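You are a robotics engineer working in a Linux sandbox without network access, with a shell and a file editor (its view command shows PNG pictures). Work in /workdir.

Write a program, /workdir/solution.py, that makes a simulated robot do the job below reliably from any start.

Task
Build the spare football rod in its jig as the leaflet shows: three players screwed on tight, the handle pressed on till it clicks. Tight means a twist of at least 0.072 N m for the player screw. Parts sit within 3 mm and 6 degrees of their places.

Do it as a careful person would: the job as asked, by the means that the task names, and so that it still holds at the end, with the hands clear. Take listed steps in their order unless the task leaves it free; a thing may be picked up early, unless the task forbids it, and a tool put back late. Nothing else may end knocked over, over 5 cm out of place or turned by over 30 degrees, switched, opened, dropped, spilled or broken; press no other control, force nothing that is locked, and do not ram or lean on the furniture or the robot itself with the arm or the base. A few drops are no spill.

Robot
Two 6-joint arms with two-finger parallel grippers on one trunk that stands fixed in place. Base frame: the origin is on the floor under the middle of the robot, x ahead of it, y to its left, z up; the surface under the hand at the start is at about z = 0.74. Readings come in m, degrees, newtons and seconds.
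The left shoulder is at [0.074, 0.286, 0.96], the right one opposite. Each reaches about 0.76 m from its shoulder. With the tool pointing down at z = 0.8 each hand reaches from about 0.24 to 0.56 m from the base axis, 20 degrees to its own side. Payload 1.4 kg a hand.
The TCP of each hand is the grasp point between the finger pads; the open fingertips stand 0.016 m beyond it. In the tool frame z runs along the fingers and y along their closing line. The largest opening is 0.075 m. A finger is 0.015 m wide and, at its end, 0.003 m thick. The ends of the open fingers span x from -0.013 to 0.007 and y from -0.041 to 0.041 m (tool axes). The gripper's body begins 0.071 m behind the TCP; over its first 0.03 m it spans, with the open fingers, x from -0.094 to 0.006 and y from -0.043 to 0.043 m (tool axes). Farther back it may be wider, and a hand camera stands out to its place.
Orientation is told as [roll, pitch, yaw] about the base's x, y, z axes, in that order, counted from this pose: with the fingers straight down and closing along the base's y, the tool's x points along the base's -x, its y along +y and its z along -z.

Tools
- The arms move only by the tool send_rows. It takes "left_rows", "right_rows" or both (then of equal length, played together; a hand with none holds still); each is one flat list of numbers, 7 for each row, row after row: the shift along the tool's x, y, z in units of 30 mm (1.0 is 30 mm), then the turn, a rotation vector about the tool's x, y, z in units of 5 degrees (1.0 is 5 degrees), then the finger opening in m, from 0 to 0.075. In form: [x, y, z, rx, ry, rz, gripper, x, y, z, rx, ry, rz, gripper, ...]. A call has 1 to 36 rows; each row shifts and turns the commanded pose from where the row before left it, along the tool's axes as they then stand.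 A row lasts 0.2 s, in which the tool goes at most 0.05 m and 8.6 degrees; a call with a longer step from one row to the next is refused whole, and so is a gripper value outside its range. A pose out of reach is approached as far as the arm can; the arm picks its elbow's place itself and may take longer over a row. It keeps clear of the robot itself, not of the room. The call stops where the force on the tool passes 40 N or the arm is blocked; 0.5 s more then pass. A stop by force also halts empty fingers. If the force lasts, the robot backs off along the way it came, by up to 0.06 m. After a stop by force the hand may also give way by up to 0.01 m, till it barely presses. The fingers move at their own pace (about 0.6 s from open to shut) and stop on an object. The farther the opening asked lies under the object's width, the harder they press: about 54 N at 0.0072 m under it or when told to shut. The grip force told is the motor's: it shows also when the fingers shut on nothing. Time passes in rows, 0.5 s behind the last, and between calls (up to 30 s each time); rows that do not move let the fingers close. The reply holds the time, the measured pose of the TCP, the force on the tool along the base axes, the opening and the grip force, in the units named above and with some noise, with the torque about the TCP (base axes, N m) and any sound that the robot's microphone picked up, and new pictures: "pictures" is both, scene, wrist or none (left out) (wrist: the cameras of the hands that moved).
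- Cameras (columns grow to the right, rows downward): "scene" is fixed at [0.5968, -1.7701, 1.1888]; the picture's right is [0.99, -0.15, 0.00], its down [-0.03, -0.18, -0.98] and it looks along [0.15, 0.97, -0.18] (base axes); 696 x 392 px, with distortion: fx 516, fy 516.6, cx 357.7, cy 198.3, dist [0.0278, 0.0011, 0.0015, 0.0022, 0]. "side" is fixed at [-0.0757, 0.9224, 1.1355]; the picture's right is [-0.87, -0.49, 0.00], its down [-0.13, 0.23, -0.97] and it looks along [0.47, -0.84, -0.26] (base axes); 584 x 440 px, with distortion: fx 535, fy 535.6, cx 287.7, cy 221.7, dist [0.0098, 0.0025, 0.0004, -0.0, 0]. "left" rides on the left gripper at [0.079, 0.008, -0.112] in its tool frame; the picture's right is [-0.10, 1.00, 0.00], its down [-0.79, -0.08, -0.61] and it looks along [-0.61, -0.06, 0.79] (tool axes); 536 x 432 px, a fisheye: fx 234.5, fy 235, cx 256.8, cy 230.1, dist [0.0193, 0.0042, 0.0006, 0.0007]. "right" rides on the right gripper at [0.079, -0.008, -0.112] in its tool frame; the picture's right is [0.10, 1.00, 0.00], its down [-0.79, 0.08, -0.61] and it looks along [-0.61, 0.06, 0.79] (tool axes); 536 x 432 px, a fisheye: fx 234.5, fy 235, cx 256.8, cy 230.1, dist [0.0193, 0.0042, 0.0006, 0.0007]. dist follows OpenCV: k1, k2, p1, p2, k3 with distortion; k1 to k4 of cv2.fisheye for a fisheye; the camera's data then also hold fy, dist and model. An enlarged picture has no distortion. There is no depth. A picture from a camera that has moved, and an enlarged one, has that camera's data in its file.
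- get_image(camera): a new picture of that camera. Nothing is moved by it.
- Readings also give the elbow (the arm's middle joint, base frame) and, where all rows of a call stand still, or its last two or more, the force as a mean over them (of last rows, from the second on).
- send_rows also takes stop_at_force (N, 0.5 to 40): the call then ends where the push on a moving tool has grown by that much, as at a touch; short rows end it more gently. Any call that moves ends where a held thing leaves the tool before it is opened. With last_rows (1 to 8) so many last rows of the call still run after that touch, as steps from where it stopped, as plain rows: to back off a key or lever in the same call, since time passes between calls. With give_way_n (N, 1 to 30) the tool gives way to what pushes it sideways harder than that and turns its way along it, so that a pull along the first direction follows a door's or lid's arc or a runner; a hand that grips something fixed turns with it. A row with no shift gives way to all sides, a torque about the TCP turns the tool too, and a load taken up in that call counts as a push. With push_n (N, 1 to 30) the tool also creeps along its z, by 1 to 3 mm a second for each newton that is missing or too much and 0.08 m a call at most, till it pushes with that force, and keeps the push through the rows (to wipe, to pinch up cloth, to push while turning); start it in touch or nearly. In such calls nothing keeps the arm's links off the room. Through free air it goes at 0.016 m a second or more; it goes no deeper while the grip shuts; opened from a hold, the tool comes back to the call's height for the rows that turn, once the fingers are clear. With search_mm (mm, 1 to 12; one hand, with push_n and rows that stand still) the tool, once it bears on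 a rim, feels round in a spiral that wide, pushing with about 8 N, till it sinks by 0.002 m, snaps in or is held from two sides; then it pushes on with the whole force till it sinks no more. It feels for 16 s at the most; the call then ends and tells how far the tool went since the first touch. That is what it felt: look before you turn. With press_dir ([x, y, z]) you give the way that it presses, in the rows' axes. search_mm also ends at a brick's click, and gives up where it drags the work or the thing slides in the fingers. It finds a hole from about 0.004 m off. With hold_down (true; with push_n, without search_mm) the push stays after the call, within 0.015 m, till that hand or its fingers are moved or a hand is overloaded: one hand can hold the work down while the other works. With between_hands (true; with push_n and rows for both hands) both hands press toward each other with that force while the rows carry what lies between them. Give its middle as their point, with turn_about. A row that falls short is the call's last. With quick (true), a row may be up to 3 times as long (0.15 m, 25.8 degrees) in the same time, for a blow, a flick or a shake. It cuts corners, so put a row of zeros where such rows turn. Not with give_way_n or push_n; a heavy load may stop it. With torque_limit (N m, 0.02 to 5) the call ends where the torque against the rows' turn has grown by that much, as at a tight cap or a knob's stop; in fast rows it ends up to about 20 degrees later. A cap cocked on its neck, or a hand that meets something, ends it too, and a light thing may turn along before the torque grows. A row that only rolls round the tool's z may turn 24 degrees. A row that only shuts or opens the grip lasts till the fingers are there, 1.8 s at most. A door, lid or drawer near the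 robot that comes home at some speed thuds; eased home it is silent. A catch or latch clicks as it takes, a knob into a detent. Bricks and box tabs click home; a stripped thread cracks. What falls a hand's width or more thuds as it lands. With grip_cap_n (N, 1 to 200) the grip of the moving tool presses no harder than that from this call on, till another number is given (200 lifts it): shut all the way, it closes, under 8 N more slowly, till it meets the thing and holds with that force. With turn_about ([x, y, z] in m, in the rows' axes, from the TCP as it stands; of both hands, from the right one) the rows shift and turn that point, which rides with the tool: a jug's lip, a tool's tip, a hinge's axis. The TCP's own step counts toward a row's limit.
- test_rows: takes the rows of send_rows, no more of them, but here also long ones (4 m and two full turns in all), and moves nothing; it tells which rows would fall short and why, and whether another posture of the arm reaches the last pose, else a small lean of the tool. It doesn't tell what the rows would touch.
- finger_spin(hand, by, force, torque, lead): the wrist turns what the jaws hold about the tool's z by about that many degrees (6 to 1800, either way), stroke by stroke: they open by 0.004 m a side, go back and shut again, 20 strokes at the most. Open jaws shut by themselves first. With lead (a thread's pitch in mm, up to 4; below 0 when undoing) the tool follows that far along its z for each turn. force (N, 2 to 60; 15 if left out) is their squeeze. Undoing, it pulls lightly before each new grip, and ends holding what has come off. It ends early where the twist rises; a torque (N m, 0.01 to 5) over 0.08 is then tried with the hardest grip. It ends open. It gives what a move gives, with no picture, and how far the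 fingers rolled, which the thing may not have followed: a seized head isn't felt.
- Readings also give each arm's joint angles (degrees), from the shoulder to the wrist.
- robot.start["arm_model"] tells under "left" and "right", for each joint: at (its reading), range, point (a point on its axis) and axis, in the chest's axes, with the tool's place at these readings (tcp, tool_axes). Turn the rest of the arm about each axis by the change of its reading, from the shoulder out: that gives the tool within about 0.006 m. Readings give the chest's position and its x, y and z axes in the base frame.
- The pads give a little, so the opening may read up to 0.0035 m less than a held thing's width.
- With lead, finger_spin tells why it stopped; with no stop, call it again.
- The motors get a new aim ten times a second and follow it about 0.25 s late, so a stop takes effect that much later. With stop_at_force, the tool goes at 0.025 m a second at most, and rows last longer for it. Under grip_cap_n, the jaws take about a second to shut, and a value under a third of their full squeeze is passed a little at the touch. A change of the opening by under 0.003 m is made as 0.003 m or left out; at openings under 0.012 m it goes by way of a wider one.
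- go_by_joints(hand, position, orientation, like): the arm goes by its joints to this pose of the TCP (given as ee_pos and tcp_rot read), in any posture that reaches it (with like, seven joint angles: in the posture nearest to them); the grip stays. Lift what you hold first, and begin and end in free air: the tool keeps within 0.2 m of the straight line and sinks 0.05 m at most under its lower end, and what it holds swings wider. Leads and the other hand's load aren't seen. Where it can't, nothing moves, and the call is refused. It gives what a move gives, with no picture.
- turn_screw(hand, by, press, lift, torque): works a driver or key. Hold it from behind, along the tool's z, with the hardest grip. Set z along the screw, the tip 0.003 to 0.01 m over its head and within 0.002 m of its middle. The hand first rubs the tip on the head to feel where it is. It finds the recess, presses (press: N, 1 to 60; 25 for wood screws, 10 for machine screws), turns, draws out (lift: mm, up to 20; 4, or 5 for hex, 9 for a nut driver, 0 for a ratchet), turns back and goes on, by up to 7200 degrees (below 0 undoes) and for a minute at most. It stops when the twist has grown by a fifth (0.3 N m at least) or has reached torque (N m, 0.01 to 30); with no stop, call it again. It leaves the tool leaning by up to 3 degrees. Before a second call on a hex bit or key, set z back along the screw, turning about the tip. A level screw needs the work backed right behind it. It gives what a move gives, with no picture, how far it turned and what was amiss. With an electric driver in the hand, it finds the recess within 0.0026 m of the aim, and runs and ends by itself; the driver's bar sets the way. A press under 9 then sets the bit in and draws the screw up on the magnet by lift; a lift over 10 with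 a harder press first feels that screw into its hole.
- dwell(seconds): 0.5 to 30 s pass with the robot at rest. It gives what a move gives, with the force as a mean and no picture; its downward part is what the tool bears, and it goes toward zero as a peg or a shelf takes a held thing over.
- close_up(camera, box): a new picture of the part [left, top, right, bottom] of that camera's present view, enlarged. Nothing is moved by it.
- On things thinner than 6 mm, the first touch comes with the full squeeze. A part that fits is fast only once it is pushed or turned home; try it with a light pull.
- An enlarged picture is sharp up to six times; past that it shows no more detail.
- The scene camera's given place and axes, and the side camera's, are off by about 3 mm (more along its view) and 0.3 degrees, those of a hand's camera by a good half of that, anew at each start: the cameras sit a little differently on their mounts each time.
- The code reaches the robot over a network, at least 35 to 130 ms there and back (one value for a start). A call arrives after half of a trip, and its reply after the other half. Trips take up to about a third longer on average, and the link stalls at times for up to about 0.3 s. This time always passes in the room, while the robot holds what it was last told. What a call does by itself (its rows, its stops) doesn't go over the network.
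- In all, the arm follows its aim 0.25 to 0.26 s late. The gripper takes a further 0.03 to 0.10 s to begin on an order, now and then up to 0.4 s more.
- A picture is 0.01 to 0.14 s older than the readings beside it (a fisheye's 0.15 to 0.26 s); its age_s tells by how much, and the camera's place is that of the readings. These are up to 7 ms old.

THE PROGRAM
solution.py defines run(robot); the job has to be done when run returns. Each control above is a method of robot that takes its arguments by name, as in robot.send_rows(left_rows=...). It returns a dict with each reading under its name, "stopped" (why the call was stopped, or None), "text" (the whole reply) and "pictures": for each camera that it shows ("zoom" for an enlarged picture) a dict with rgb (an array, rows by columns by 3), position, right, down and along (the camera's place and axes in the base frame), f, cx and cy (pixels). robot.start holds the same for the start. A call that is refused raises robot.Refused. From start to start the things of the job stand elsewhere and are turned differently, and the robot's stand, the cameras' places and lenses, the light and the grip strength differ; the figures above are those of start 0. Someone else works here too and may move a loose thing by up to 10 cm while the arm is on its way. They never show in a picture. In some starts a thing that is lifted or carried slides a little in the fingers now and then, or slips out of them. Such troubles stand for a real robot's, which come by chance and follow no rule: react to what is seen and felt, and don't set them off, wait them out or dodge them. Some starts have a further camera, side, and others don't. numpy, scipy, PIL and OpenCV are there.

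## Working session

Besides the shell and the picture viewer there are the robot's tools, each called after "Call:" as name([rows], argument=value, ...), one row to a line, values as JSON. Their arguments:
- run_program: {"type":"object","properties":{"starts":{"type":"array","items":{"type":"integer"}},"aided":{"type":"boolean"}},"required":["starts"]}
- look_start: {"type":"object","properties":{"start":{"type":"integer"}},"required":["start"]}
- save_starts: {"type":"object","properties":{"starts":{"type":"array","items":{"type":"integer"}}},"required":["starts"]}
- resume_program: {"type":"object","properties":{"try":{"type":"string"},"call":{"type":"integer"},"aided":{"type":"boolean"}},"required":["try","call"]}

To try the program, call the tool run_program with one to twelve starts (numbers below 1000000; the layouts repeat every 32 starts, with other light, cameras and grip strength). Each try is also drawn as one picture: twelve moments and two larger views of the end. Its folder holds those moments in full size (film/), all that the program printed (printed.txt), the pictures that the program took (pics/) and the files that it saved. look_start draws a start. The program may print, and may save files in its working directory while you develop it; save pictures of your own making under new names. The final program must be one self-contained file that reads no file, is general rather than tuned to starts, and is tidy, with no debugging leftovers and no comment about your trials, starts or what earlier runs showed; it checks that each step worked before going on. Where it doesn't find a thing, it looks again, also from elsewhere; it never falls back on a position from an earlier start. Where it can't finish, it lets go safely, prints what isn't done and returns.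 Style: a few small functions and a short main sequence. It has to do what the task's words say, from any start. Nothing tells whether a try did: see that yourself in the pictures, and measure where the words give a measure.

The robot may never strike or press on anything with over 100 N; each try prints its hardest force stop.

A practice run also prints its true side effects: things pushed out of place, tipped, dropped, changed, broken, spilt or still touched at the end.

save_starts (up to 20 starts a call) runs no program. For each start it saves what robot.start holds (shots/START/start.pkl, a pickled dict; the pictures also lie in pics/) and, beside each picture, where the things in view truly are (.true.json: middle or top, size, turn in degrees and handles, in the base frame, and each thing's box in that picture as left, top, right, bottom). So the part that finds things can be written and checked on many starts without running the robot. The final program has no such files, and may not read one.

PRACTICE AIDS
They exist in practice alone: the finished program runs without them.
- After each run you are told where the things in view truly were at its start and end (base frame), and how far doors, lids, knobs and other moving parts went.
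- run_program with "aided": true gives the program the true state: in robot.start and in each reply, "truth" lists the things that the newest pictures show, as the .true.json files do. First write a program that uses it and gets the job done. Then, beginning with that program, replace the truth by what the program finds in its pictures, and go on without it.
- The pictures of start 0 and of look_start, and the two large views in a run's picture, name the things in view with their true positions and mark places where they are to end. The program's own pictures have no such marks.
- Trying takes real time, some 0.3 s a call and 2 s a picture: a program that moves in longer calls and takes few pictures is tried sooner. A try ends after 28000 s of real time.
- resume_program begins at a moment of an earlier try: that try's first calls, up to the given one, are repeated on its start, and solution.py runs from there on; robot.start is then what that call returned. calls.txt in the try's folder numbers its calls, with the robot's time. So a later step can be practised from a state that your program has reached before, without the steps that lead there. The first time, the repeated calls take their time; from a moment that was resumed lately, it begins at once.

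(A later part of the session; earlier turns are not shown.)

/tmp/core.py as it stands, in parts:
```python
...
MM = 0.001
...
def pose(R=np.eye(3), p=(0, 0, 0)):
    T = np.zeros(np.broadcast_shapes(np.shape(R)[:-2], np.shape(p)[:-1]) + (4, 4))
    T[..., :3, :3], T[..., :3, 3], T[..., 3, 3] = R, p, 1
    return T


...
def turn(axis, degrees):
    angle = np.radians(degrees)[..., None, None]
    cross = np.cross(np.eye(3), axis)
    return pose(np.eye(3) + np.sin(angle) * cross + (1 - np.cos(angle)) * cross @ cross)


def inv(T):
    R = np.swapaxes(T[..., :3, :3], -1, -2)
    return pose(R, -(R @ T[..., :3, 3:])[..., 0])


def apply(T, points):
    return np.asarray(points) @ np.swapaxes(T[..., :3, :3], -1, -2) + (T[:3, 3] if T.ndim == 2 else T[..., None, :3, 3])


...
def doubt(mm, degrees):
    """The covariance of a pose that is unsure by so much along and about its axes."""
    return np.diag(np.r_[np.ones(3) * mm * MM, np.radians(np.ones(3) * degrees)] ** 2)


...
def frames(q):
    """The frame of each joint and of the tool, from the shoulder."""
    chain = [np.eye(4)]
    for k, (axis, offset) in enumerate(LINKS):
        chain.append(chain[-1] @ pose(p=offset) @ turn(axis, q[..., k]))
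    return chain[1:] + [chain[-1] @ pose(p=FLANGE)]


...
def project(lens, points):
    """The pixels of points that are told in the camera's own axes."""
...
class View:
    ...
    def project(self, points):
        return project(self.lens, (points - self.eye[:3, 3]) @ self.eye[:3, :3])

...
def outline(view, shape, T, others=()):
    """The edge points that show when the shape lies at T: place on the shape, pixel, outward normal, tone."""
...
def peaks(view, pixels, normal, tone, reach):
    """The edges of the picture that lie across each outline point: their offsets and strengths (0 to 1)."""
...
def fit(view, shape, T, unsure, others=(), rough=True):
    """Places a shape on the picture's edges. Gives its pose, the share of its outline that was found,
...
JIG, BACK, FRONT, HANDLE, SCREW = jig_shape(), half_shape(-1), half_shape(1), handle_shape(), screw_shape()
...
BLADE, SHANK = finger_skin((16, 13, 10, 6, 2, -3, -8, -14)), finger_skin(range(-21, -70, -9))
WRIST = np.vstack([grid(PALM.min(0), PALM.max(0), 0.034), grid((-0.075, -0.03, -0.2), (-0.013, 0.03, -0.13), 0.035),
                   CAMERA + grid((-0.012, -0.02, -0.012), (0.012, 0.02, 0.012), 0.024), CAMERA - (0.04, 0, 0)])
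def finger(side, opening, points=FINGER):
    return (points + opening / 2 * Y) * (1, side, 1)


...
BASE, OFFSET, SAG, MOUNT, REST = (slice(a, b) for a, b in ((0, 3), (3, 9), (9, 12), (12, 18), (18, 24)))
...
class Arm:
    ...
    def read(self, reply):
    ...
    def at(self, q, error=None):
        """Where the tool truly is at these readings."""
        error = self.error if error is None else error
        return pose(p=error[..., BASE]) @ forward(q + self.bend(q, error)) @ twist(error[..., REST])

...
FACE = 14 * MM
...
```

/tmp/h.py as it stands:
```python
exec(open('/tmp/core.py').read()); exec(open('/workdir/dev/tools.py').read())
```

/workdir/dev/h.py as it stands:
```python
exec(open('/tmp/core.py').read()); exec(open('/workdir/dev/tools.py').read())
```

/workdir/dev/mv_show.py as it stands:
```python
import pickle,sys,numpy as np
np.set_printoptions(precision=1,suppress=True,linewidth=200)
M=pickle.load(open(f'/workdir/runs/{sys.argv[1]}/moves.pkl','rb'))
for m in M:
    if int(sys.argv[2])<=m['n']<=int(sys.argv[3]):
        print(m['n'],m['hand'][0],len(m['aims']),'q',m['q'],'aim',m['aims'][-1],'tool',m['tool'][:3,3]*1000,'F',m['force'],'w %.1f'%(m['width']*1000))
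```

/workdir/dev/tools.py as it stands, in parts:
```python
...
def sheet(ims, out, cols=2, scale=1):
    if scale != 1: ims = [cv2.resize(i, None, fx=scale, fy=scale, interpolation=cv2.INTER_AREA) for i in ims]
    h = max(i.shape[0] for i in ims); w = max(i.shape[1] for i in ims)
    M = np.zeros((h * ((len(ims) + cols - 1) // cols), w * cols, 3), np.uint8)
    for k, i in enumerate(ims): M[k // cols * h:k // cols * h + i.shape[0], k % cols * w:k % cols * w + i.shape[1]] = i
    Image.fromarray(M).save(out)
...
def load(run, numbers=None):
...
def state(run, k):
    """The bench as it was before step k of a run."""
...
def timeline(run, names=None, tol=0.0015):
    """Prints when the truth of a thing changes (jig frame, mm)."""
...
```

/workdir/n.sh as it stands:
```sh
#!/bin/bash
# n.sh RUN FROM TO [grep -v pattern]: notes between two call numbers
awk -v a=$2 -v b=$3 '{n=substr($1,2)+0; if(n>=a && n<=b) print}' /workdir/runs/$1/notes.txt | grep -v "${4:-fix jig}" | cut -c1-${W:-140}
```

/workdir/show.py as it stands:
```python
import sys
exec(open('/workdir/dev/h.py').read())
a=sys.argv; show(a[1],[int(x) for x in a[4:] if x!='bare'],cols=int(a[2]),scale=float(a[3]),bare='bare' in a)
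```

View /tmp/a.png

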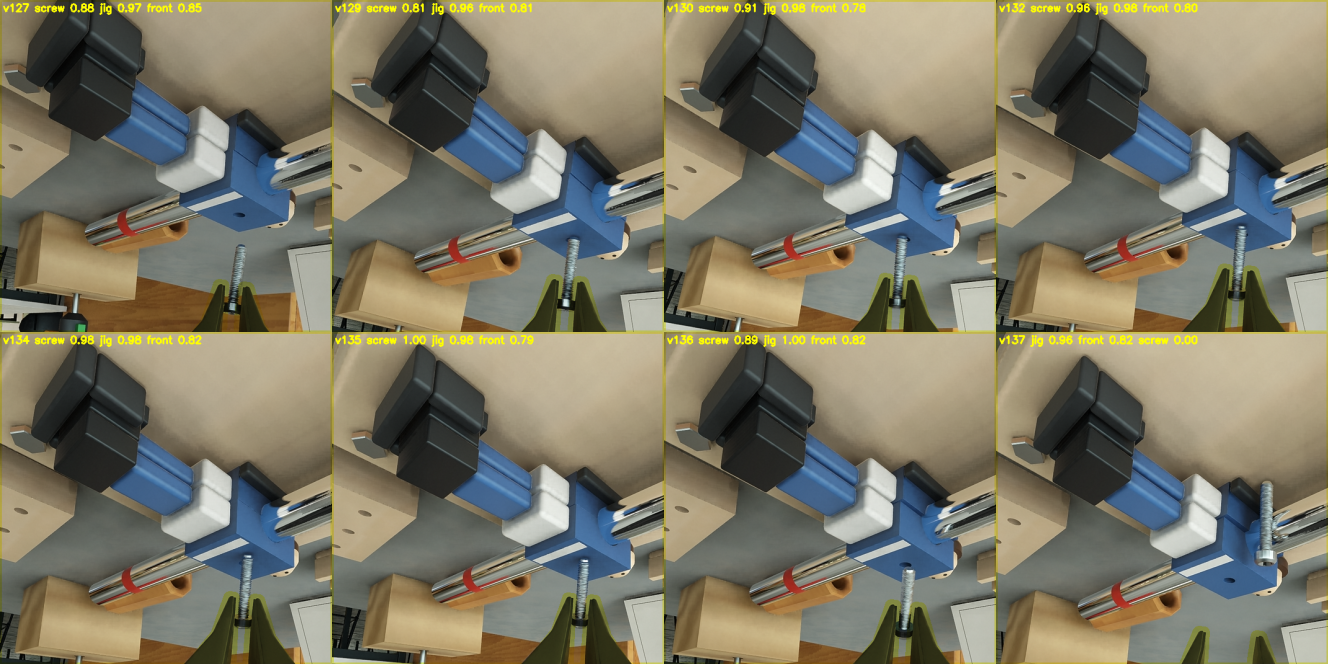

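```bash
cd /workdir; cat > /tmp/t2.py <<'E'
exec(open('/workdir/dev/h.py').read())
ks=[127,129,130,132,135,136]; L=load('033_start10',ks); ims=[]
for k in ks:
    r=L[k]; v=r['view']; it=[i for i in r['items'] if i[1]=='screw'][0]; T=r['eye']@inv(it[2])@it[4]
    c=v.project(apply(T,15*MM*X)).astype(int); im=v.lens['rgb']; im=cv2.copyMakeBorder(im,100,100,100,100,0)[c[1]+100-85:c[1]+100+85,c[0]+100-50:c[0]+100+50]
    ims.append(cv2.resize(im[::-1,::-1],None,fx=2.2,fy=2.2,interpolation=cv2.INTER_CUBIC)); print(k,v.lens['f'],v.lens['rgb'].shape, [ (t['tilt'],t['centre']) for t in r['truth'] if t['name']=='player screw' and t['centre'][2]>.8], v.eye[:3,3])
sheet(ims,'/tmp/a.png',6)
E
python3 /tmp/t2.py
cat > dev/t_tilt.py <<'E'
import pickle,sys,glob,re
for run in sys.argv[1:]:
    L=pickle.load(open(f'/workdir/runs/{run}/log.pkl','rb')); out=[]
    for k,r in enumerate(L):
        if 0.005<r['width']<0.01:
            ts=[t for t in r['truth'] if t['name']=='player screw' and t['centre'][2]>.803]
            if ts: out.append('v%d:%d'%(k,ts[0]['tilt']))
    print(run,' '.join(out))
E
python3 dev/t_tilt.py 031_start0 031_start10 032_start{0,1,2,3,4,10} 033_start{0,3,10} 2>&1 | cut -c1-600
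```

```text
127 548.4 (536, 536, 3) [(5, [0.546, -0.1, 0.827])] [-0.111 -0.089  0.073]
129 568.0 (536, 536, 3) [(11, [0.546, -0.099, 0.813])] [-0.103 -0.091  0.083]
130 536.9 (536, 536, 3) [(22, [0.547, -0.102, 0.813])] [-0.102 -0.094  0.077]
132 548.1 (536, 536, 3) [(30, [0.544, -0.099, 0.812])] [-0.105 -0.095  0.077]
135 512.7 (536, 536, 3) [(37, [0.546, -0.1, 0.811])] [-0.104 -0.097  0.072]
136 553.6 (536, 536, 3) [(48, [0.539, -0.095, 0.819])] [-0.108 -0.096  0.081]
031_start0 v140:3 v141:1 v142:2 v150:1 v151:1
031_start10 v122:3 v123:1 v131:5 v132:0
032_start0 v111:47 v112:46 v113:47 v114:46 v122:6 v123:2 v131:8 v132:1 v136:8 v140:4 v141:1 v142:3 v143:2 v144:3 v145:2 v146:1 v165:6 v166:1 v170:8 v171:1 v172:1 v176:7 v177:1
032_start1 
032_start2 v288:3 v289:1 v290:0 v291:0 v292:1 v293:1 v294:2 v295:2 v296:2 v297:4 v305:3 v306:2 v314:2 v315:1
032_start3 v185:5 v186:1 v200:3 v201:3 v202:3 v203:3 v204:2 v205:1 v206:1 v207:3 v208:3 v209:4 v210:5 v211:5 v212:5 v213:7 v214:8 v215:9 v216:10 v217:9 v218:10 v219:10 v223:6 v224:3 v225:2 v226:2 v227:2 v228:1 v229:1 v230:1 v231:2 v232:4 v233:7 v234:7 v235:7 v236:7 v237:8 v238:9 v239:10 v240:13 v241:15 v242:16 v246:9 v247:2 v248:1 v249:1 v250:5 v251:5 v252:6 v253:6 v254:8 v255:8 v256:9 v257:10 v258:11 v259:13 v260:14 v261:14 v262:16 v263:16 v264:18 v265:22 v284:5 v285:2 v286:3 v287:3 v288:4 v289:5 v290:5 v291:5 v292:4 v293:7 v294:7 v295:6 v296:6 v297:8 v298:9 v299:9 v300:10 v301:10 v302:11 v30
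032_start4 
032_start10 v91:3 v92:1 v93:1 v94:1 v107:1 v108:1 v109:1 v110:1 v111:1 v112:2 v113:3 v114:2 v115:2 v116:4 v117:4 v118:3 v119:7 v120:10 v121:10 v122:11 v123:13 v124:14 v125:16 v126:15 v145:4 v146:1 v147:1 v148:3 v149:5 v150:4 v151:6 v152:8 v153:10 v154:12 v155:16 v156:17 v157:23 v158:24 v159:25 v160:30 v161:31 v162:32 v163:34 v164:36 v168:3 v169:1 v170:1 v171:1
033_start0 v100:3 v104:5 v116:3 v118:64 v119:59 v120:23 v122:64
033_start3 v107:5 v111:2 v123:4 v138:4 v139:6 v140:7 v141:7 v149:2 v150:5 v173:3 v174:3
033_start10 v94:7 v95:2 v96:4 v97:5 v127:5 v128:9 v129:11 v130:22 v131:24 v132:30 v133:32 v134:33 v135:37 v136:48
```

View /tmp/a.png

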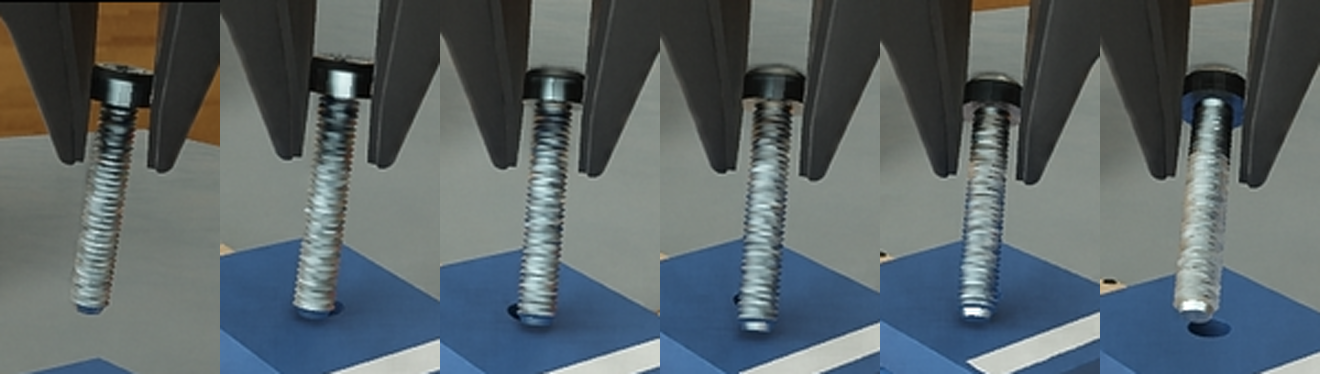

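```bash
cd /workdir; cat > /tmp/t2.py <<'E'
exec(open('/workdir/dev/h.py').read())
def tilt(T): return np.degrees(np.arccos(-T[2,0]))
def seq(run,ks):
    L=load(run,ks); hold=None; print(run)
    for n,k in enumerate(ks):
        r=L[k]; v=r['view']; its=[i for i in r['items'] if i[1]=='screw']
        if not its: continue
        it=its[0]; fx=[i for i in r['items'] if i[0]=='fix']; fr=[i for i in r['items'] if i[1]=='front']
        if not fr: continue
        if hold is None: hold=inv(r['tool'])@it[3]
        v.eye=r['eye']; G=fr[0][2]@inv(r['eye']); G=inv(fr[0][4])@G   # view frame -> front frame
        tool=G@r['tool']; v.eye=G@r['eye']; T0=tool@hold
        true=[t['tilt'] for t in r['truth'] if t['name']=='player screw' and t['centre'][2]>.803]
        # image-only pitch scan
        sc=[]
        for p in range(-40,41,4):
            base=pose(p=T0[:3,3])@pose((tool@inv(r['tool'])@it[3])[:3,:3])
            T,sh,inf=fit(v,SCREW,base@turn(Y,p),doubt((1.5,.7,.7),(.1,.3,2)),rough=False)
            P,uv,nn,tone=outline(v,SCREW,T); off,st=peaks(v,uv,nn,tone,3); sc.append(((st*np.exp(-.5*(off/.8)**2)).max(1).mean(),tilt(T),p))
        T,sh,inf=fit(v,SCREW,T0,doubt((1.5,.7,1),(.1,2,2)))
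        tip=apply(T,31*MM*X); eye=v.eye[:3,3]; raw=tip.copy(); t1=tilt(T)
        if n>1:
            tip=tip+(tip-eye)*(FACE-tip[2])/(tip-eye)[2]
            d=apply(inv(T),tip); ang=np.degrees(np.arctan2(-d[2],d[0])); T=T@turn(Y,ang*GAIN)
        hold=inv(tool)@T
        print('  v%d true %s scan %.0f (%.2f) fit %.0f contact %.0f'%(k,true,max(sc)[1],max(sc)[0],t1,tilt(T)),'%.2f'%sh,(raw*1000-[0,0,14]).round(1),(tip*1000)[:2].round(1))
GAIN=0.7
seq('033_start10',range(127,137)); seq('032_start10',range(145,165,1)); seq('032_start2',range(288,298))
E
python3 /tmp/t2.py
```

```text
033_start10
  v127 true [5] scan 6 (0.58) fit 5 contact 5 0.89 [ 2.3  0.8 13.4] [2.3 0.8]
  v128 true [9] scan 40 (0.62) fit 5 contact 5 0.82 [-1.1  1.9  5.2] [-1.1  1.9]
  v129 true [11] scan 7 (0.61) fit 2 contact 6 0.83 [ 2.1 -0.8 -1.2] [0.2 1. ]
  v130 true [22] scan 14 (0.61) fit 5 contact 11 0.84 [ 3.  -4.4 -1.8] [-0.  -1.5]
  v131 true [24] scan 25 (0.53) fit 12 contact 13 0.86 [-2.7  2.9 -0.4] [-3.3  3.5]
  v132 true [30] scan 29 (0.54) fit 13 contact 17 0.87 [-1.9  0.9 -1.4] [-4.1  2.9]
  v133 true [32] scan 12 (0.57) fit 16 contact 20 0.92 [-1.7  0.5 -1.4] [-4.1  2.6]
  v134 true [33] scan 20 (0.59) fit 19 contact 23 0.90 [-2.   2.8 -1.1] [-3.9  4.4]
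  v135 true [37] scan 15 (0.60) fit 22 contact 28 0.92 [-1.7  1.5 -1.9] [-4.9  4.3]
  v136 true [48] scan 16 (0.52) fit 28 contact 13 0.77 [-9.1  9.7  4.9] [-0.5  2.7]
032_start10
  v145 true [4] scan 12 (0.54) fit 4 contact 4 0.81 [ 1.8  4.4 10.7] [1.8 4.4]
  v146 true [1] scan 4 (0.54) fit 3 contact 3 0.80 [ 1.5 -2.1  4.9] [ 1.5 -2.1]
  v147 true [1] scan 15 (0.53) fit 4 contact 9 0.84 [ 1.8 -2.6  1.5] [ 5.1 -5.7]
  v148 true [3] scan 19 (0.57) fit 5 contact 24 0.69 [-1.6  0.2  7.8] [ 14.2 -14. ]
  v149 true [5] scan 8 (0.54) fit 21 contact 16 0.86 [10.1 -9.9 -1.7] [ 6.7 -6.8]
  v150 true [4] scan 37 (0.51) fit 14 contact 9 0.74 [ 8.4 -9.5 -1.4] [ 5.5 -6.9]
  v151 true [6] scan 37 (0.48) fit 11 contact 24 0.67 [ 4.5 -4.4  5.1] [ 15.  -13.7]
  v152 true [8] scan 36 (0.52) fit 20 contact 12 0.80 [ 12.6 -11.2  -2.4] [ 7.9 -7.1]
  v153 true [10] scan 36 (0.57) fit 15 contact 3 0.87 [ 13.1 -11.   -3.4] [ 6.4 -5. ]
  v154 true [12] scan 32 (0.53) fit 2 contact 11 0.83 [ 7.5 -5.6 -3.5] [1.  0.1]
  v155 true [16] scan 36 (0.59) fit 10 contact 18 0.91 [ 2.5 -2.9 -2.5] [-2.1  1.2]
  v156 true [17] scan 33 (0.62) fit 20 contact 21 0.84 [-1.7  2.3 -0.2] [-2.   2.6]
  v157 true [23] scan 8 (0.59) fit 21 contact 24 0.82 [-1.5  1.5 -1.1] [-3.4  3.1]
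  v158 true [24] scan 32 (0.57) fit 24 contact 28 0.94 [-1.6  2.4 -1.3] [-3.9  4.4]
  v159 true [25] scan 24 (0.58) fit 27 contact 30 0.97 [-2.7  1.8 -1. ] [-4.5  3.4]
  v160 true [30] scan 24 (0.63) fit 28 contact 34 0.89 [-2.2 -0.9 -1.8] [-5.5  1.9]
  v161 true [31] scan 1 (0.58) fit 32 contact 36 0.93 [-2.7  2.7 -1.2] [-4.8  4.6]
  v162 true [32] scan 8 (0.64) fit 33 contact 37 0.90 [-1.9  3.6 -1.2] [-4.   5.4]
  v163 true [34] scan 19 (0.65) fit 35 contact 39 0.89 [-1.5  2.2 -1.2] [-3.7  4.2]
  v164 true [36] scan 16 (0.62) fit 37 contact 40 0.86 [-2.5  3.7 -1.1] [-4.6  5.5]
032_start2
  v288 true [3] scan 32 (0.58) fit 4 contact 4 0.85 [-1.8 -0.9 13.5] [-1.8 -0.9]
  v289 true [1] scan 8 (0.57) fit 1 contact 1 0.88 [-0.2  1.8  0.7] [-0.2  1.8]
  v290 true [0] scan 11 (0.62) fit 5 contact 7 0.89 [ 4.4 -3.9  0.4] [ 5.  -5.2]
  v291 true [0] scan 9 (0.59) fit 8 contact 7 0.89 [ 5.3 -7.8 -0.2] [ 5.  -7.2]
  v292 true [1] scan 8 (0.57) fit 8 contact 7 0.91 [ 4.6 -6.6 -0.3] [ 4.2 -5.9]
  v293 true [1] scan 9 (0.57) fit 7 contact 6 0.95 [ 3.9 -6.1 -0.2] [ 3.7 -5.7]
  v294 true [2] scan 9 (0.56) fit 8 contact 7 0.91 [ 3.8 -6.2 -0.1] [ 3.6 -5.9]
  v295 true [2] scan 15 (0.56) fit 7 contact 6 0.90 [ 2.9 -2.1 -0.3] [ 2.6 -1.3]
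  v296 true [2] scan 1 (0.57) fit 7 contact 6 0.94 [ 3.3 -7.  -0.3] [ 2.9 -6.2]
  v297 true [4] scan 4 (0.64) fit 4 contact 2 0.96 [-1.7 -0.  -0.5] [-2.3  1.3]
```

```bash
cd /workdir; grep -E "STEP|TROUBLE" runs/033_start3/notes.txt | sed -n 4,42p; python3 - <<'E'
exec(open('/workdir/dev/h.py').read())
timeline('033_start3',['player screw','front','electric cross screwdriver'])
E
```

```text
[121] STEP 3 the right back half clock 222.4 186.1
[162] TROUBLE the right back half it is not where it was
[165] STEP 103 the right back half clock 292.0 307.1
[206] STEP 4 the middle back half clock 368.8 317.5
[256] STEP 5 making way for the rod clock 442.4 317.5
[256] STEP 6 the rod clock 442.4 317.5
[310] STEP 7 the left front half clock 526.7 466.5
[378] STEP 8 the right front half clock 627.8 578.5
[411] STEP 9 the middle front half clock 633.2 675.3
[467] STEP 10 setting the left screw clock 758.9 726.4
[489] TROUBLE setting the left screw a pose is out of reach
[496] STEP 110 setting the left screw clock 766.6 820.3
[515] TROUBLE setting the left screw the player is not in its nest
[521] STEP 107 the left front half clock 766.6 859.2
[552] STEP 210 setting the left screw clock 901.7 870.2
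[575] TROUBLE setting the left screw the player is not in its nest
[582] STEP 207 the left front half clock 918.8 959.8
[612] STEP 310 setting the left screw clock 1002.6 971.0
[674] STEP 11 setting the right screw clock 1108.0 1061.2
[722] STEP 12 setting the middle screw clock 1113.1 1176.8
[828] STEP 13 tightening the left screw clock 1312.6 1362.5
[979] STEP 14 tightening the right screw clock 1733.5 1373.3
[1349] TROUBLE tightening the right screw it did not get tight
[1352] STEP 114 tightening the right screw clock 1738.3 2393.8
[1715] TROUBLE tightening the right screw it did not get tight
[1717] STEP 214 tightening the right screw clock 1738.3 2850.8
[2089] TROUBLE tightening the right screw it did not get tight
[2091] STEP 314 tightening the right screw clock 1738.3 3326.6
[2476] TROUBLE tightening the right screw it did not get tight
[2478] STEP 414 tightening the right screw clock 1738.3 3866.8
[2848] TROUBLE tightening the right screw it did not get tight
[2850] STEP 514 tightening the right screw clock 1738.3 4344.5
[3229] TROUBLE tightening the right screw it did not get tight
[3231] STEP 614 tightening the right screw clock 1738.3 4806.6
[3608] TROUBLE tightening the right screw it did not get tight
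[3610] STEP 714 tightening the right screw clock 1738.3 5254.2
[3955] TROUBLE tightening the right screw it did not get tight
v0 [1] player front half [-147.  -91.  -37.] 83.0 {'tilt': 0, 'foot_top_z': [0.74, 0.754]}
v0 [1] player front half [-152. -294.  -37.] 65.0 {'tilt': 0, 'foot_top_z': [0.74, 0.754]}
v0 [1] player front half [ -90. -494.  -37.] -106.0 {'tilt': 0, 'foot_top_z': [0.74, 0.754]}
v0 [1] player screw [-160. -210.  -41.] 143.0 {'tilt': 85, 'foot_top_z': [0.736, 0.75]}
v0 [1] player screw [-188. -410.  -41.] 117.0 {'tilt': 85, 'foot_top_z': [0.736, 0.75]}
v0 [1] player screw [-108. -394.  -41.] 166.0 {'tilt': 85, 'foot_top_z': [0.736, 0.75]}
v0 [1] electric cross screwdriver [  55. -481.  115.] 0.0 {'tilt': 0, 'foot_top_z': [0.832, 0.966]}
v0 [1] electric cross screwdriver shaft [  55. -480.   11.] None {'moves': 'turns', 'axis': [0.0, -0.01, 1.0], 'pivot': [0.5, -0.39, 0.746], 'now': -0.0, 'shut_open': [0.0, 360.0]}
v74 [342] player front half [-140.  -33.  -37.] -180.0 {'tilt': 0, 'foot_top_z': [0.74, 0.754]}
v77 [355] player front half [-21. 190.  36.] -90.0 {'tilt': 0, 'foot_top_z': [0.813, 0.828]}
v78 [357] player front half [-21. 191.  16.] -90.0 {'tilt': 1, 'foot_top_z': [0.793, 0.808]}
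v79 [359] player front half [-17. 188.  12.] -90.0 {'tilt': 2, 'foot_top_z': [0.788, 0.805]}
v80 [362] player front half [-20. 193.  11.] -90.0 {'tilt': 0, 'foot_top_z': [0.788, 0.802]}
v81 [365] player front half [-19. 188.  11.] -90.0 {'tilt': 0, 'foot_top_z': [0.788, 0.802]}
v83 [371] player front half [-18. 190.  12.] -91.0 {'tilt': 1, 'foot_top_z': [0.787, 0.804]}
v84 [374] player front half [-20. 190.   7.] -91.0 {'tilt': 1, 'foot_top_z': [0.784, 0.799]}
v89 [400] player front half [ -21. -192.   37.] -90.0 {'tilt': 0, 'foot_top_z': [0.814, 0.829]}
v90 [402] player front half [ -22. -188.   17.] -90.0 {'tilt': 1, 'foot_top_z': [0.793, 0.808]}
v91 [404] player front half [ -19. -192.   11.] -90.0 {'tilt': 0, 'foot_top_z': [0.788, 0.803]}
v92 [407] player front half [ -20. -191.    7.] -90.0 {'tilt': 1, 'foot_top_z': [0.784, 0.798]}
v97 [440] player front half [-140. -124.  -37.] -180.0 {'tilt': 0, 'foot_top_z': [0.74, 0.754]}
v100 [459] player front half [-18.  -1.  37.] -90.0 {'tilt': 1, 'foot_top_z': [0.813, 0.829]}
v101 [461] player front half [-20.   2.  16.] -90.0 {'tilt': 0, 'foot_top_z': [0.793, 0.807]}
v102 [463] player front half [-20.   1.   7.] -90.0 {'tilt': 1, 'foot_top_z': [0.784, 0.799]}
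v107 [489] player screw [  0. 192.  39.] -120.0 {'tilt': 5, 'foot_top_z': [0.807, 0.839]}
v108 [499] player screw [-139. -144.  -41.] 12.0 {'tilt': 85, 'foot_top_z': [0.736, 0.75]}
v111 [515] player screw [  4. 190.  40.] -105.0 {'tilt': 2, 'foot_top_z': [0.808, 0.84]}
v112 [528] player screw [-139. -110.  -41.] 10.0 {'tilt': 85, 'foot_top_z': [0.736, 0.75]}
v115 [540] player front half [-21. 188.  38.] -90.0 {'tilt': 1, 'foot_top_z': [0.814, 0.831]}
v116 [543] player front half [-21. 193.  18.] -90.0 {'tilt': 1, 'foot_top_z': [0.794, 0.81]}
v123 [575] player screw [  5. 190.  45.] -132.0 {'tilt': 4, 'foot_top_z': [0.813, 0.845]}
v127 [601] player front half [-19. 190.  34.] -90.0 {'tilt': 2, 'foot_top_z': [0.81, 0.827]}
v135 [641] player screw [-131.  -78.  -41.] -9.0 {'tilt': 85, 'foot_top_z': [0.736, 0.75]}
v135 [641] player screw [-142. -119.  -41.] -142.0 {'tilt': 85, 'foot_top_z': [0.736, 0.75]}
v138 [658] player screw [ -1. 190.  40.] 104.0 {'tilt': 4, 'foot_top_z': [0.808, 0.84]}
v138 [658] player screw [-137. -122.  -41.] -142.0 {'tilt': 85, 'foot_top_z': [0.736, 0.75]}
v139 [660] player screw [  0. 190.  31.] 105.0 {'tilt': 6, 'foot_top_z': [0.799, 0.831]}
v140 [662] player screw [  3. 191.  29.] 104.0 {'tilt': 7, 'foot_top_z': [0.797, 0.83]}
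v141 [664] player screw [  0. 189.  25.] 105.0 {'tilt': 7, 'foot_top_z': [0.793, 0.825]}
v142 [674] player screw [  0. 190.   7.] 108.0 {'tilt': 0, 'foot_top_z': [0.775, 0.806]}
v146 [699] player screw [-171. -377.  -41.] -176.0 {'tilt': 85, 'foot_top_z': [0.736, 0.75]}
v149 [713] player screw [   1. -191.   46.] 150.0 {'tilt': 2, 'foot_top_z': [0.814, 0.845]}
v149 [713] electric cross screwdriver [  58. -478.  115.] -16.0 {'tilt': 2, 'foot_top_z': [0.831, 0.967]}
v150 [715] player screw [   0. -189.   32.] 150.0 {'tilt': 5, 'foot_top_z': [0.8, 0.832]}
v151 [722] player screw [   0. -190.    7.] 149.0 {'tilt': 0, 'foot_top_z': [0.775, 0.806]}
v170 [794] player screw [-141. -110.  -41.] -166.0 {'tilt': 85, 'foot_top_z': [0.736, 0.75]}
v173 [813] player screw [ 2.  2. 49.] 1.0 {'tilt': 3, 'foot_top_z': [0.817, 0.849]}
v174 [815] player screw [-2. -0. 34.] 1.0 {'tilt': 3, 'foot_top_z': [0.802, 0.834]}
v175 [828] player screw [ 0. -0.  7.] -22.0 {'tilt': 0, 'foot_top_z': [0.775, 0.806]}
v180 [864] player screw [  0. 190.   5.] -131.0 {'tilt': 0, 'foot_top_z': [0.774, 0.805]}
v186 [926] player screw [  0. 190.   3.] 51.0 {'tilt': 0, 'foot_top_z': [0.772, 0.803]}
v196 [1021] player screw [   0. -190.    5.] -91.0 {'tilt': 0, 'foot_top_z': [0.774, 0.805]}
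v202 [1089] player screw [   0. -190.    3.] 90.0 {'tilt': 0, 'foot_top_z': [0.772, 0.803]}
```

```bash
cd /workdir; W=150 ./n.sh 033_start3 489 576 "fix jig\|block\|near\|seen\|grip\|width" | head -30; W=150 ./n.sh 033_start3 979 1200 | grep STROKE | cut -c1-130 | head -22; W=150 ./n.sh 033_start3 700 713; python3 dev/mv_show.py 033_start3 674 713 | cut -c1-150
```

```text
[489] v107 refine screw 0.73 (2.1 188.9 57.5 | 148.6 83.3 13.5) moved [ 1.9  0.2  0.2 -0.   5.7  3.8]
[489] v107 refine front 0.76 (0.0 188.9 0.7 | -0.3 0.2 -0.6) moved [ 0.  -1.1  0.7 -0.3  0.2 -0.6]
[489] tip [1.3 1.6 9.5] hold (-5.2 -0.2 10.8 | -176.8 -41.8 -5.2)
[489] TROUBLE setting the left screw a pose is out of reach
[496] STEP 110 setting the left screw clock 766.6 820.3
[515] v111 refine screw 0.86 (-2.6 192.6 57.4 | -173.0 84.4 67.4) moved [ 1.3 -0.4 -1.6  0.   5.5 -0.6]
[515] v111 refine front 0.62 (-5.1 195.3 1.6 | 0.1 0.5 -0.4) moved [-5.1  5.3  1.6  0.1  0.5 -0.4]
[515] TROUBLE setting the left screw the player is not in its nest
[521] STEP 107 the left front half clock 766.6 859.2
[528] v112 refine front 0.73 (-0.7 189.9 1.1 | -0.1 3.3 0.1) moved [ 4.4 -5.3 -0.5 -0.3  2.8  0.6]
[532] v113 refine front 0.80 (1.2 189.7 -0.1 | -0.2 0.5 -0.8) moved [ 2.  -0.2 -1.1 -0.1 -2.8 -1. ]
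[534] v114 refine front 0.82 (0.3 188.9 -0.3 | -0.1 0.8 -0.5) moved [-0.9 -0.8 -0.2  0.2  0.3  0.3]
[540] v115 refine front 0.83 (0.3 188.4 32.0 | 0.7 -0.4 -0.3) moved [ 1.1 -0.2  1.8  0.6 -0.5 -0.2]
[543] v116 refine front 0.74 (-0.7 191.9 9.6 | 1.0 -0.5 0.6) moved [ 0.8  0.7 -0.9  0.7 -0.4  0.5]
[545] v117 refine front 0.76 (2.3 190.1 2.5 | 0.5 -0.1 0.1) moved [ 0.2 -0.1 -0.   0.1 -0.1 -0. ]
[548] v118 refine front 0.78 (-0.8 189.7 0.2 | 0.1 0.6 -0.1) moved [-1.1  0.1  1.  -0.1  0.8 -0.1]
[552] v119 refine front 0.77 (-0.9 189.8 0.4 | -0.0 0.5 -0.4) moved [-0.9 -0.2  0.4 -0.   0.5 -0.4]
[552] END [-0.9 -0.2  0.4 -0.   0.5 -0.4] astray 0.8
[552] STEP 210 setting the left screw clock 901.7 870.2
[575] v123 refine screw 0.78 (-2.6 192.1 61.9 | -155.0 85.6 85.4) moved [ 0.5 -0.5 -0.6 -0.   3.8 -1.7]
[575] v123 refine front 0.38 (-3.5 199.7 -1.1 | 0.8 0.2 -0.5) moved [-3.5  9.7 -1.1  0.8  0.2 -0.5]
[575] TROUBLE setting the left screw the player is not in its nest
[990] STROKE right 10 105.0 -45.0 gap 5.16 0.005920357390782794 0.0077 56.1 0.17 False 
[998] STROKE right 10 105.0 -45.0 gap 5.22 0.0054556106403400185 0.0077 56.1 0.17 False 
[1010] STROKE right 10 105.0 -45.0 gap 4.92 None 0.0077 56.2 0.17 False 
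[1018] STROKE right 10 105.0 -45.0 gap 4.71 0.004769354189019458 0.0077 56.0 0.17 False 
[1030] STROKE right 10 105.0 -45.0 gap 4.54 0.004628192736160037 0.0077 56.1 0.17 False 
[1042] STROKE right 10 105.0 -45.0 gap 4.24 None 0.0077 56.2 0.17 False 
[1052] STROKE right 10 105.0 -45.0 gap 3.78 0.003680316309553079 0.0077 56.1 0.17 False 
[1066] STROKE right 10 105.0 -45.0 gap 3.45 0.0034321356984321778 0.0077 56.8 0.17 False 
[1078] STROKE right 10 105.0 -45.0 gap 3.18 0.003193728903255937 0.0074 56.4 0.17 False 
[1086] STROKE right 10 105.0 -45.0 gap 2.88 None 0.0077 56.1 0.17 False 
[1102] STROKE right 10 105.0 -45.0 gap 2.00 0.0016217265979863536 0.0077 55.6 0.17 False 
[1112] STROKE right 10 105.0 -45.0 gap 1.70 None 0.0073 55.9 0.17 False 
[1120] STROKE right 10 105.0 -45.0 gap 1.59 0.0017076696676129686 0.0074 56.2 0.17 False 
[1133] STROKE right 10 105.0 -45.0 gap 1.31 0.0013318420739321952 0.0075 55.5 0.17 True 
[1142] STROKE right 10 105.0 -45.0 gap 2.66 0.0035578299687348876 0.0074 56.0 0.17 True 
[1149] STROKE right 10 105.0 -45.0 gap 3.24 0.003620402282280959 0.0074 56.5 0.17 True 
[1158] STROKE right 10 105.0 -45.0 gap 3.24 None 0.0074 56.0 0.17 True 
[1167] STROKE right 10 105.0 -45.0 gap 2.08 0.0013074148286542995 0.0074 55.5 0.17 True 
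[1174] STROKE right 10 105.0 -45.0 gap 1.62 0.00131912773564446 0.0073 56.1 0.17 True 
[1181] STROKE right 10 105.0 -45.0 gap 1.41 0.0012636357624059413 0.0074 55.8 0.17 True 
[1188] STROKE right 10 105.0 -45.0 gap 1.33 0.0012783114911508065 0.0074 55.8 0.17 True 
[1199] STROKE right 10 105.0 -45.0 gap 1.31 0.0013015540954876195 0.0073 55.7 0.17 True 
[703] v147 near screw 0.87 (-163.9 -392.4 -39.2 | 0.0 4.4 112.0) moved [-1.1 -0.1 -0.1  0.   0.   0. ]
[705] v148 near screw 0.91 (-163.9 -392.4 -39.2 | 0.0 4.4 112.0) moved [0. 0. 0. 0. 0. 0.]
[707] grip off [ 0.   0.6 -1.4  0.   0.7  0. ] q [-26.  44. 119.  44.  24.  39.]
[708] width 0.0077
[713] v149 refine screw 0.86 (0.4 -191.5 60.9 | 178.3 82.9 -46.5) moved [ 0.4  0.3 -1.3 -0.   6.9  0.1]
[713] v149 refine front 0.72 (0.5 -191.0 -0.1 | 0.2 0.0 -0.2) moved [ 0.5 -1.  -0.1  0.2  0.  -0.2]
[713] tip [ 2.1 -2.5 15.7] hold (-6.1 -0.3 11.6 | -179.9 -47.0 -0.1)
676 l 17 q [ 55.5  -0.2 105.5  74.7  -0.2   0.4] aim [ 55.4  -0.8 104.5  75.3   0.4  -0.6] tool [-251.9  392.2  193.6] F [-0.5, 0.4, -0.8] w 20.7
678 r 18 q [ -6.2  27.  111.   57.    0.8   2.7] aim [ -5.8  27.6 111.3  56.6   0.9   3. ] tool [-140.2 -413.2   50.2] F [0.1, -0.6, 2.2] w 46.9
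681 r 11 q [ -3.5  14.5 138.2  27.1   0.4  -9.3] aim [ -3.1  13.8 138.9  26.1   0.1  -9.4] tool [-174.3 -410.2    3.1] F [2.1, -0.7, -0.6] w 46.9
682 r 3 q [ -3.5  14.1 138.7  26.8   0.5  -9.3] aim [ -3.1  13.8 138.9  26.1   0.1  -9.4] tool [-175.  -410.     3.3] F [1.6, -0.9, -1.3] w 25.0
684 r 8 q [ -3.3  17.9 138.9  23.2   1.   -9.1] aim [ -3.1  18.3 139.4  22.5   0.5  -9.2] tool [-173.5 -407.5  -12.2] F [0.9, -0.6, 2.2] w 25.0
686 r 8 q [ -3.2  21.  139.6  19.3   0.4  -8.5] aim [ -3.1  23.  140.3  17.   -0.   -9. ] tool [-173.2 -408.6  -26.8] F [-1.4, 0.3, 11.8] w 24.8
687 r 8 q [ -4.1  20.9 139.6  19.1   0.8  -8.9] aim [ -4.2  23.1 140.1  17.1   0.3  -9.3] tool [-172.6 -409.6  -26.7] F [-1.2, 1.0, 10.1] w 25.0
688 r 3 q [ -4.   21.1 139.4  19.3   0.3  -8.8] aim [ -4.2  23.1 140.1  17.1   0.3  -9.3] tool [-172.3 -410.8  -26.8] F [0.7, 0.0, 11.9] w 7.7
690 r 3 q [ -4.   14.5 138.   27.    0.4  -8.9] aim [ -4.1  14.  137.3  27.5   0.3  -9.1] tool [-172.4 -410.7    3.5] F [-0.7, 0.0, -2.2] w 7.7
691 r 10 q [ -9.7  14.1 139.3  26.3   0.7  53.3] aim [-10.1  13.2 139.8  25.9   1.   53.6] tool [-158.9 -389.4    1.7] F [1.4, 0.1, -1.6] w 7.7
693 r 8 q [ -9.8  20.2 141.   18.9   0.4  52.8] aim [-10.1  21.5 141.5  17.4   0.2  52.4] tool [-161.1 -390.5  -26.9] F [-1.1, 0.3, 9.9] w 7.7
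694 r 3 q [-10.3  20.2 140.9  20.5  -0.   52.3] aim [-10.1  21.5 141.5  17.4   0.2  52.4] tool [-167.2 -393.   -26. ] F [-2.9, -0.8, 10.5] w 24.4
696 r 6 q [ -9.5  13.8 139.1  28.3   0.   52.9] aim [ -9.5  13.1 138.6  28.9   0.2  53.2] tool [-165.3 -391.6    3.8] F [-0.4, -0.1, -1.9] w 24.7
698 r 13 q [  7.3  30.  106.   58.5  -1.9  -6.9] aim [  7.5  30.7 105.3  59.   -2.3  -7.2] tool [-119.5 -368.8   50.2] F [-1.1, -0.8, 0.1] w 24.7
701 r 12 q [-25.7  38.4 121.2  48.4  23.2  39.6] aim [-26.   38.7 121.2  48.2  23.8  40.2] tool [-168.  -390.9    0.3] F [0.7, 0.2, 0.2] w 24.7
702 r 3 q [-25.7  38.4 121.1  48.4  23.3  39.6] aim [-26.   38.7 121.2  48.2  23.8  40.2] tool [-167.9 -390.7    0.3] F [0.0, 1.1, 0.7] w 20.7
704 r 8 q [-25.8  40.5 120.6  46.6  23.2  39.9] aim [-26.   41.2 120.4  45.9  22.9  39.4] tool [-165.5 -392.3  -10.1] F [-0.4, 0.9, 1.4] w 20.7
706 r 8 q [-26.1  44.1 119.9  44.   23.9  39.1] aim [-26.   45.4 119.6  42.2  23.1  39.2] tool [-164.5 -392.   -26.4] F [-1.8, -0.2, 4.8] w 20.7
707 r 8 q [-25.8  44.2 119.3  44.4  23.7  38.8] aim [-26.   45.7 119.1  42.6  23.3  38.6] tool [-162.8 -393.6  -26.3] F [-1.0, -0.6, 5.4] w 20.7
708 r 3 q [-25.9  44.5 119.1  44.7  23.8  38.7] aim [-26.   45.7 119.1  42.6  23.3  38.6] tool [-163.2 -393.2  -26.3] F [0.2, -0.4, 4.6] w 7.7
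710 r 3 q [-26.   39.1 119.7  50.1  23.8  38.7] aim [-25.9  38.  120.   50.3  23.3  38.8] tool [-165.3 -392.2    3.2] F [1.4, -0.6, -0.4] w 7.7
712 r 29 q [ 42.4  36.9  92.5  46.7 -49.5  88.5] aim [ 42.6  37.9  92.   46.3 -49.   87.9] tool [  -8.5 -182.2   63.7] F [-0.6, -1.8, 0.8] w 7.7
```

```bash
cd /workdir; python3 show.py 033_start3 4 0.62 111 123 203 205 146 147 148 149
```

```text
(no output)
```

View /tmp/a.png

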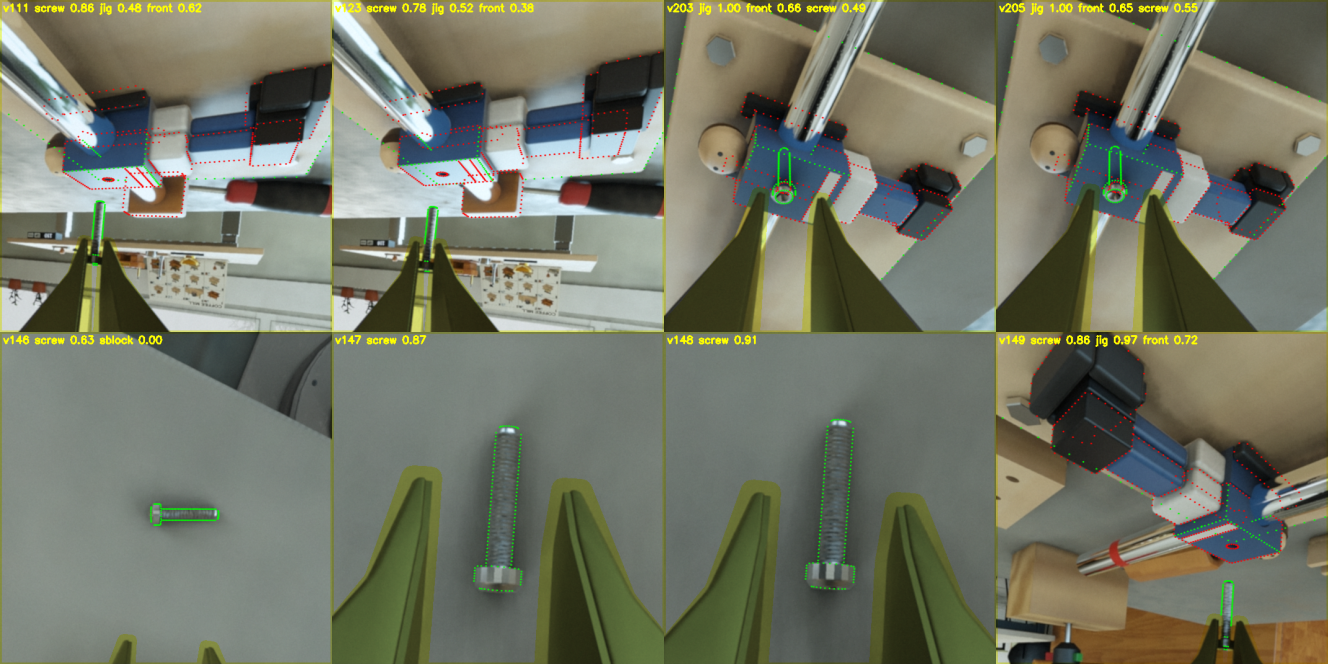

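```bash
cd /workdir; python3 - <<'E'
exec(open('/workdir/dev/h.py').read())
L=pickle.load(open('runs/033_start3/log.pkl','rb'))
print([(k,r['n'],t['yaw']) for k,r in enumerate(L[:152]) for t in r['truth'] if t['name']=='electric cross screwdriver'])
print([t for t in L[0]['truth'] if 'electric' in t['name'] or 'bar' in t['name'] or 'tool' in t['name']])
M=pickle.load(open('runs/033_start3/moves.pkl','rb')); b=state('033_start3',3); a=b.arms[1]
for m in M:
    if m['hand']=='right' and m['n']<713:
        q=np.vstack([np.linspace(p,r,4) for p,r in zip(np.vstack([m['q0'],m['aims'][:-1]]),m['aims'])]); T=a.at(q); ch=frames(q+a.error[OFFSET])
        P=np.concatenate([apply(T,WRIST),apply(T,finger(1,m['width'],SHANK)),apply(T,finger(-1,m['width'],SHANK))],1).reshape(-1,3)
        F=(np.linspace(ch[2][:,:3,3],ch[4][:,:3,3],12)+a.error[BASE]).reshape(-1,3)
        d=lambda P: np.hypot(np.hypot(P[:,0]-.054,P[:,1]+.48),np.maximum(P[:,2]-.182,0))
        if d(P).min()<.065 or d(F).min()<.1: print(m['n'],len(m['aims']),'%.0f %.0f'%(d(P).min()*1000,d(F).min()*1000),P[d(P).argmin()],m['q'].round())
E
```

```text
[(0, 1, 0.0), (1, 2, 0.0), (2, 3, 0.0), (3, 8, 0.0), (4, 11, 0.0), (5, 14, 0.0), (6, 17, 0.0), (7, 18, 0.0), (8, 19, 0.0), (9, 24, 0.0), (10, 28, 0.0), (11, 31, 0.0), (12, 34, 0.0), (13, 35, 0.0), (14, 40, 0.0), (15, 43, 0.0), (16, 46, 0.0), (17, 49, 0.0), (18, 52, 0.0), (19, 55, 0.0), (20, 58, 0.0), (21, 61, 0.0), (22, 67, 0.0), (23, 70, 0.0), (24, 73, 0.0), (25, 76, 0.0), (26, 79, 0.0), (27, 82, 0.0), (28, 87, 0.0), (30, 93, 0.0), (31, 98, 0.0), (32, 102, 0.0), (33, 104, 0.0), (34, 113, 0.0), (35, 115, 0.0), (36, 117, 0.0), (37, 121, 0.0), (38, 124, 0.0), (41, 154, 0.0), (43, 172, 0.0), (44, 175, 0.0), (45, 179, 0.0), (46, 181, 0.0), (53, 209, 0.0), (54, 213, 0.0), (55, 215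, 0.0), (56, 235, 0.0), (57, 239, 0.0), (58, 241, 0.0), (59, 248, 0.0), (60, 250, 0.0), (61, 252, 0.0), (62, 256, 0.0), (63, 263, 0.0), (64, 269, 0.0), (65, 273, 0.0), (66, 290, 0.0), (67, 293, 0.0), (68, 295, 0.0), (69, 298, 0.0), (70, 310, 0.0), (71, 313, 0.0), (74, 342, 0.0), (75, 346, 0.0), (76, 348, 0.0), (77, 355, 0.0), (78, 357, 0.0), (79, 359, 0.0), (80, 362, 0.0), (81, 365, 0.0), (82, 368, 0.0), (83, 371, 0.0), (84, 374, 0.0), (85, 378, 0.0), (86, 383, 0.0), (87, 387, 0.0), (88, 389, 0.0), (94, 414, 0.0), (98, 450, 0.0), (99, 452, 0.0), (100, 459, 0.0), (101, 461, 0.0), (102, 463, 0.0), (103, 467, 0.0), (104, 472, 0.0), (105, 476, 0.0), (106, 478, 0.0), (112, 528, 0.0), (113, 532, 0.0), (114, 534, 0.0), (115, 540, 0.0), (116, 543, 0.0), (117, 545, 0.0), (118, 548, 0.0), (119, 552, 0.0), (120, 555, 0.0), (124, 589, 0.0), (125, 593, 0.0), (126, 595, 0.0), (127, 601, 0.0), (128, 603, 0.0), (129, 605, 0.0), (130, 608, 0.0), (131, 612, 0.0), (136, 649, 0.0), (137, 651, 0.0), (138, 658, 0.0), (139, 660, 0.0), (140, 662, 0.0), (141, 664, 0.0), (142, 674, 0.0), (143, 679, 0.0), (144, 683, 0.0), (145, 685, 0.0), (146, 699, 0.0), (147, 703, 0.0), (148, 705, 0.0), (149, 713, -16.0)]
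[{'name': 'electric cross screwdriver', 'centre': [0.5, -0.391, 0.899], 'size': [0.042, 0.042, 0.134], 'yaw': 0.0, 'tilt': 0, 'foot_top_z': [0.832, 0.966]}, {'name': 'way bar (green end pushed in: it drives in; red: o', 'centre': [0.5, -0.396, 0.848], 'moves': 'slides', 'axis': [0.0, -1.0, -0.01], 'now': 0.005, 'shut_open': [-0.005, 0.005]}, {'name': 'electric cross screwdriver shaft', 'centre': [0.5, -0.39, 0.795], 'moves': 'turns', 'axis': [0.0, -0.01, 1.0], 'pivot': [0.5, -0.39, 0.746], 'now': -0.0, 'shut_open': [0.0, 360.0]}, {'name': 'tool block', 'centre': [0.5, -0.39, 0.775], 'size': [0.105, 0.07, 0.07], 'yaw': 0.0, 'tilt': 0, 'foot_top_z': [0.74, 0.81]}]
89 17 64 122 [-0.002 -0.449  0.128] [39. 46. 84. 65.  1.  2.]
92 14 52 118 [ 0.052 -0.428  0.09 ] [ 3. 42. 90. 62. -2. -8.]
95 33 54 119 [ 0.05  -0.426  0.069] [-55.   0. 105.  75.  -0.  -0.]
319 37 62 162 [ 0.008 -0.451  0.212] [ 49.  36. 101.  40.  -4.  59.]
382 17 53 129 [ 0.012 -0.511  0.178] [-29.  47.  76.  71.   6.  23.]
385 26 56 128 [ 0.005 -0.454  0.09 ] [-20.  23. 123.  23.   2.  -2.]
386 3 56 128 [ 0.005 -0.454  0.09 ] [-20.  23. 123.  23.   2.  -2.]
388 8 52 128 [ 0.009 -0.454  0.108] [-20.  26. 123.  21.   2.  -2.]
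390 8 51 127 [ 0.01  -0.454  0.091] [-20.  28. 124.  18.   2.  -2.]
392 8 50 126 [ 0.011 -0.456  0.092] [-20.  28. 123.  18.   1.  -2.]
394 8 50 126 [ 0.01  -0.455  0.091] [-20.  28. 124.  18.   1.  -2.]
395 3 55 128 [ 0.005 -0.456  0.063] [-20.  28. 124.  18.   1.  -2.]
397 3 52 127 [ 0.008 -0.457  0.079] [-20.  23. 122.  24.   1.  -2.]
399 23 55 129 [ 0.004 -0.456  0.092] [28. 37. 88. 45. -4. 30.]
471 31 52 115 [ 0.039 -0.43   0.154] [ 3. 41. 88. 66. -2. -7.]
474 20 54 118 [ 0.039 -0.428  0.159] [-28.  38. 118.  42.  27.  58.]
525 47 63 188 [ 0.023 -0.453  0.23 ] [-55.   0. 105.  75.   0.   0.]
563 46 54 179 [ 0.033 -0.461  0.228] [ 65.  62.  68.  73. -22. -39.]
586 47 64 189 [ 0.022 -0.452  0.23 ] [-55.   1. 105.  75.   0.   0.]
616 36 60 171 [ 0.002 -0.455  0.2  ] [39. 44. 81. 70.  1.  2.]
712 29 57 115 [ 0.004 -0.452  0.117] [ 42.  37.  93.  47. -50.  89.]
```

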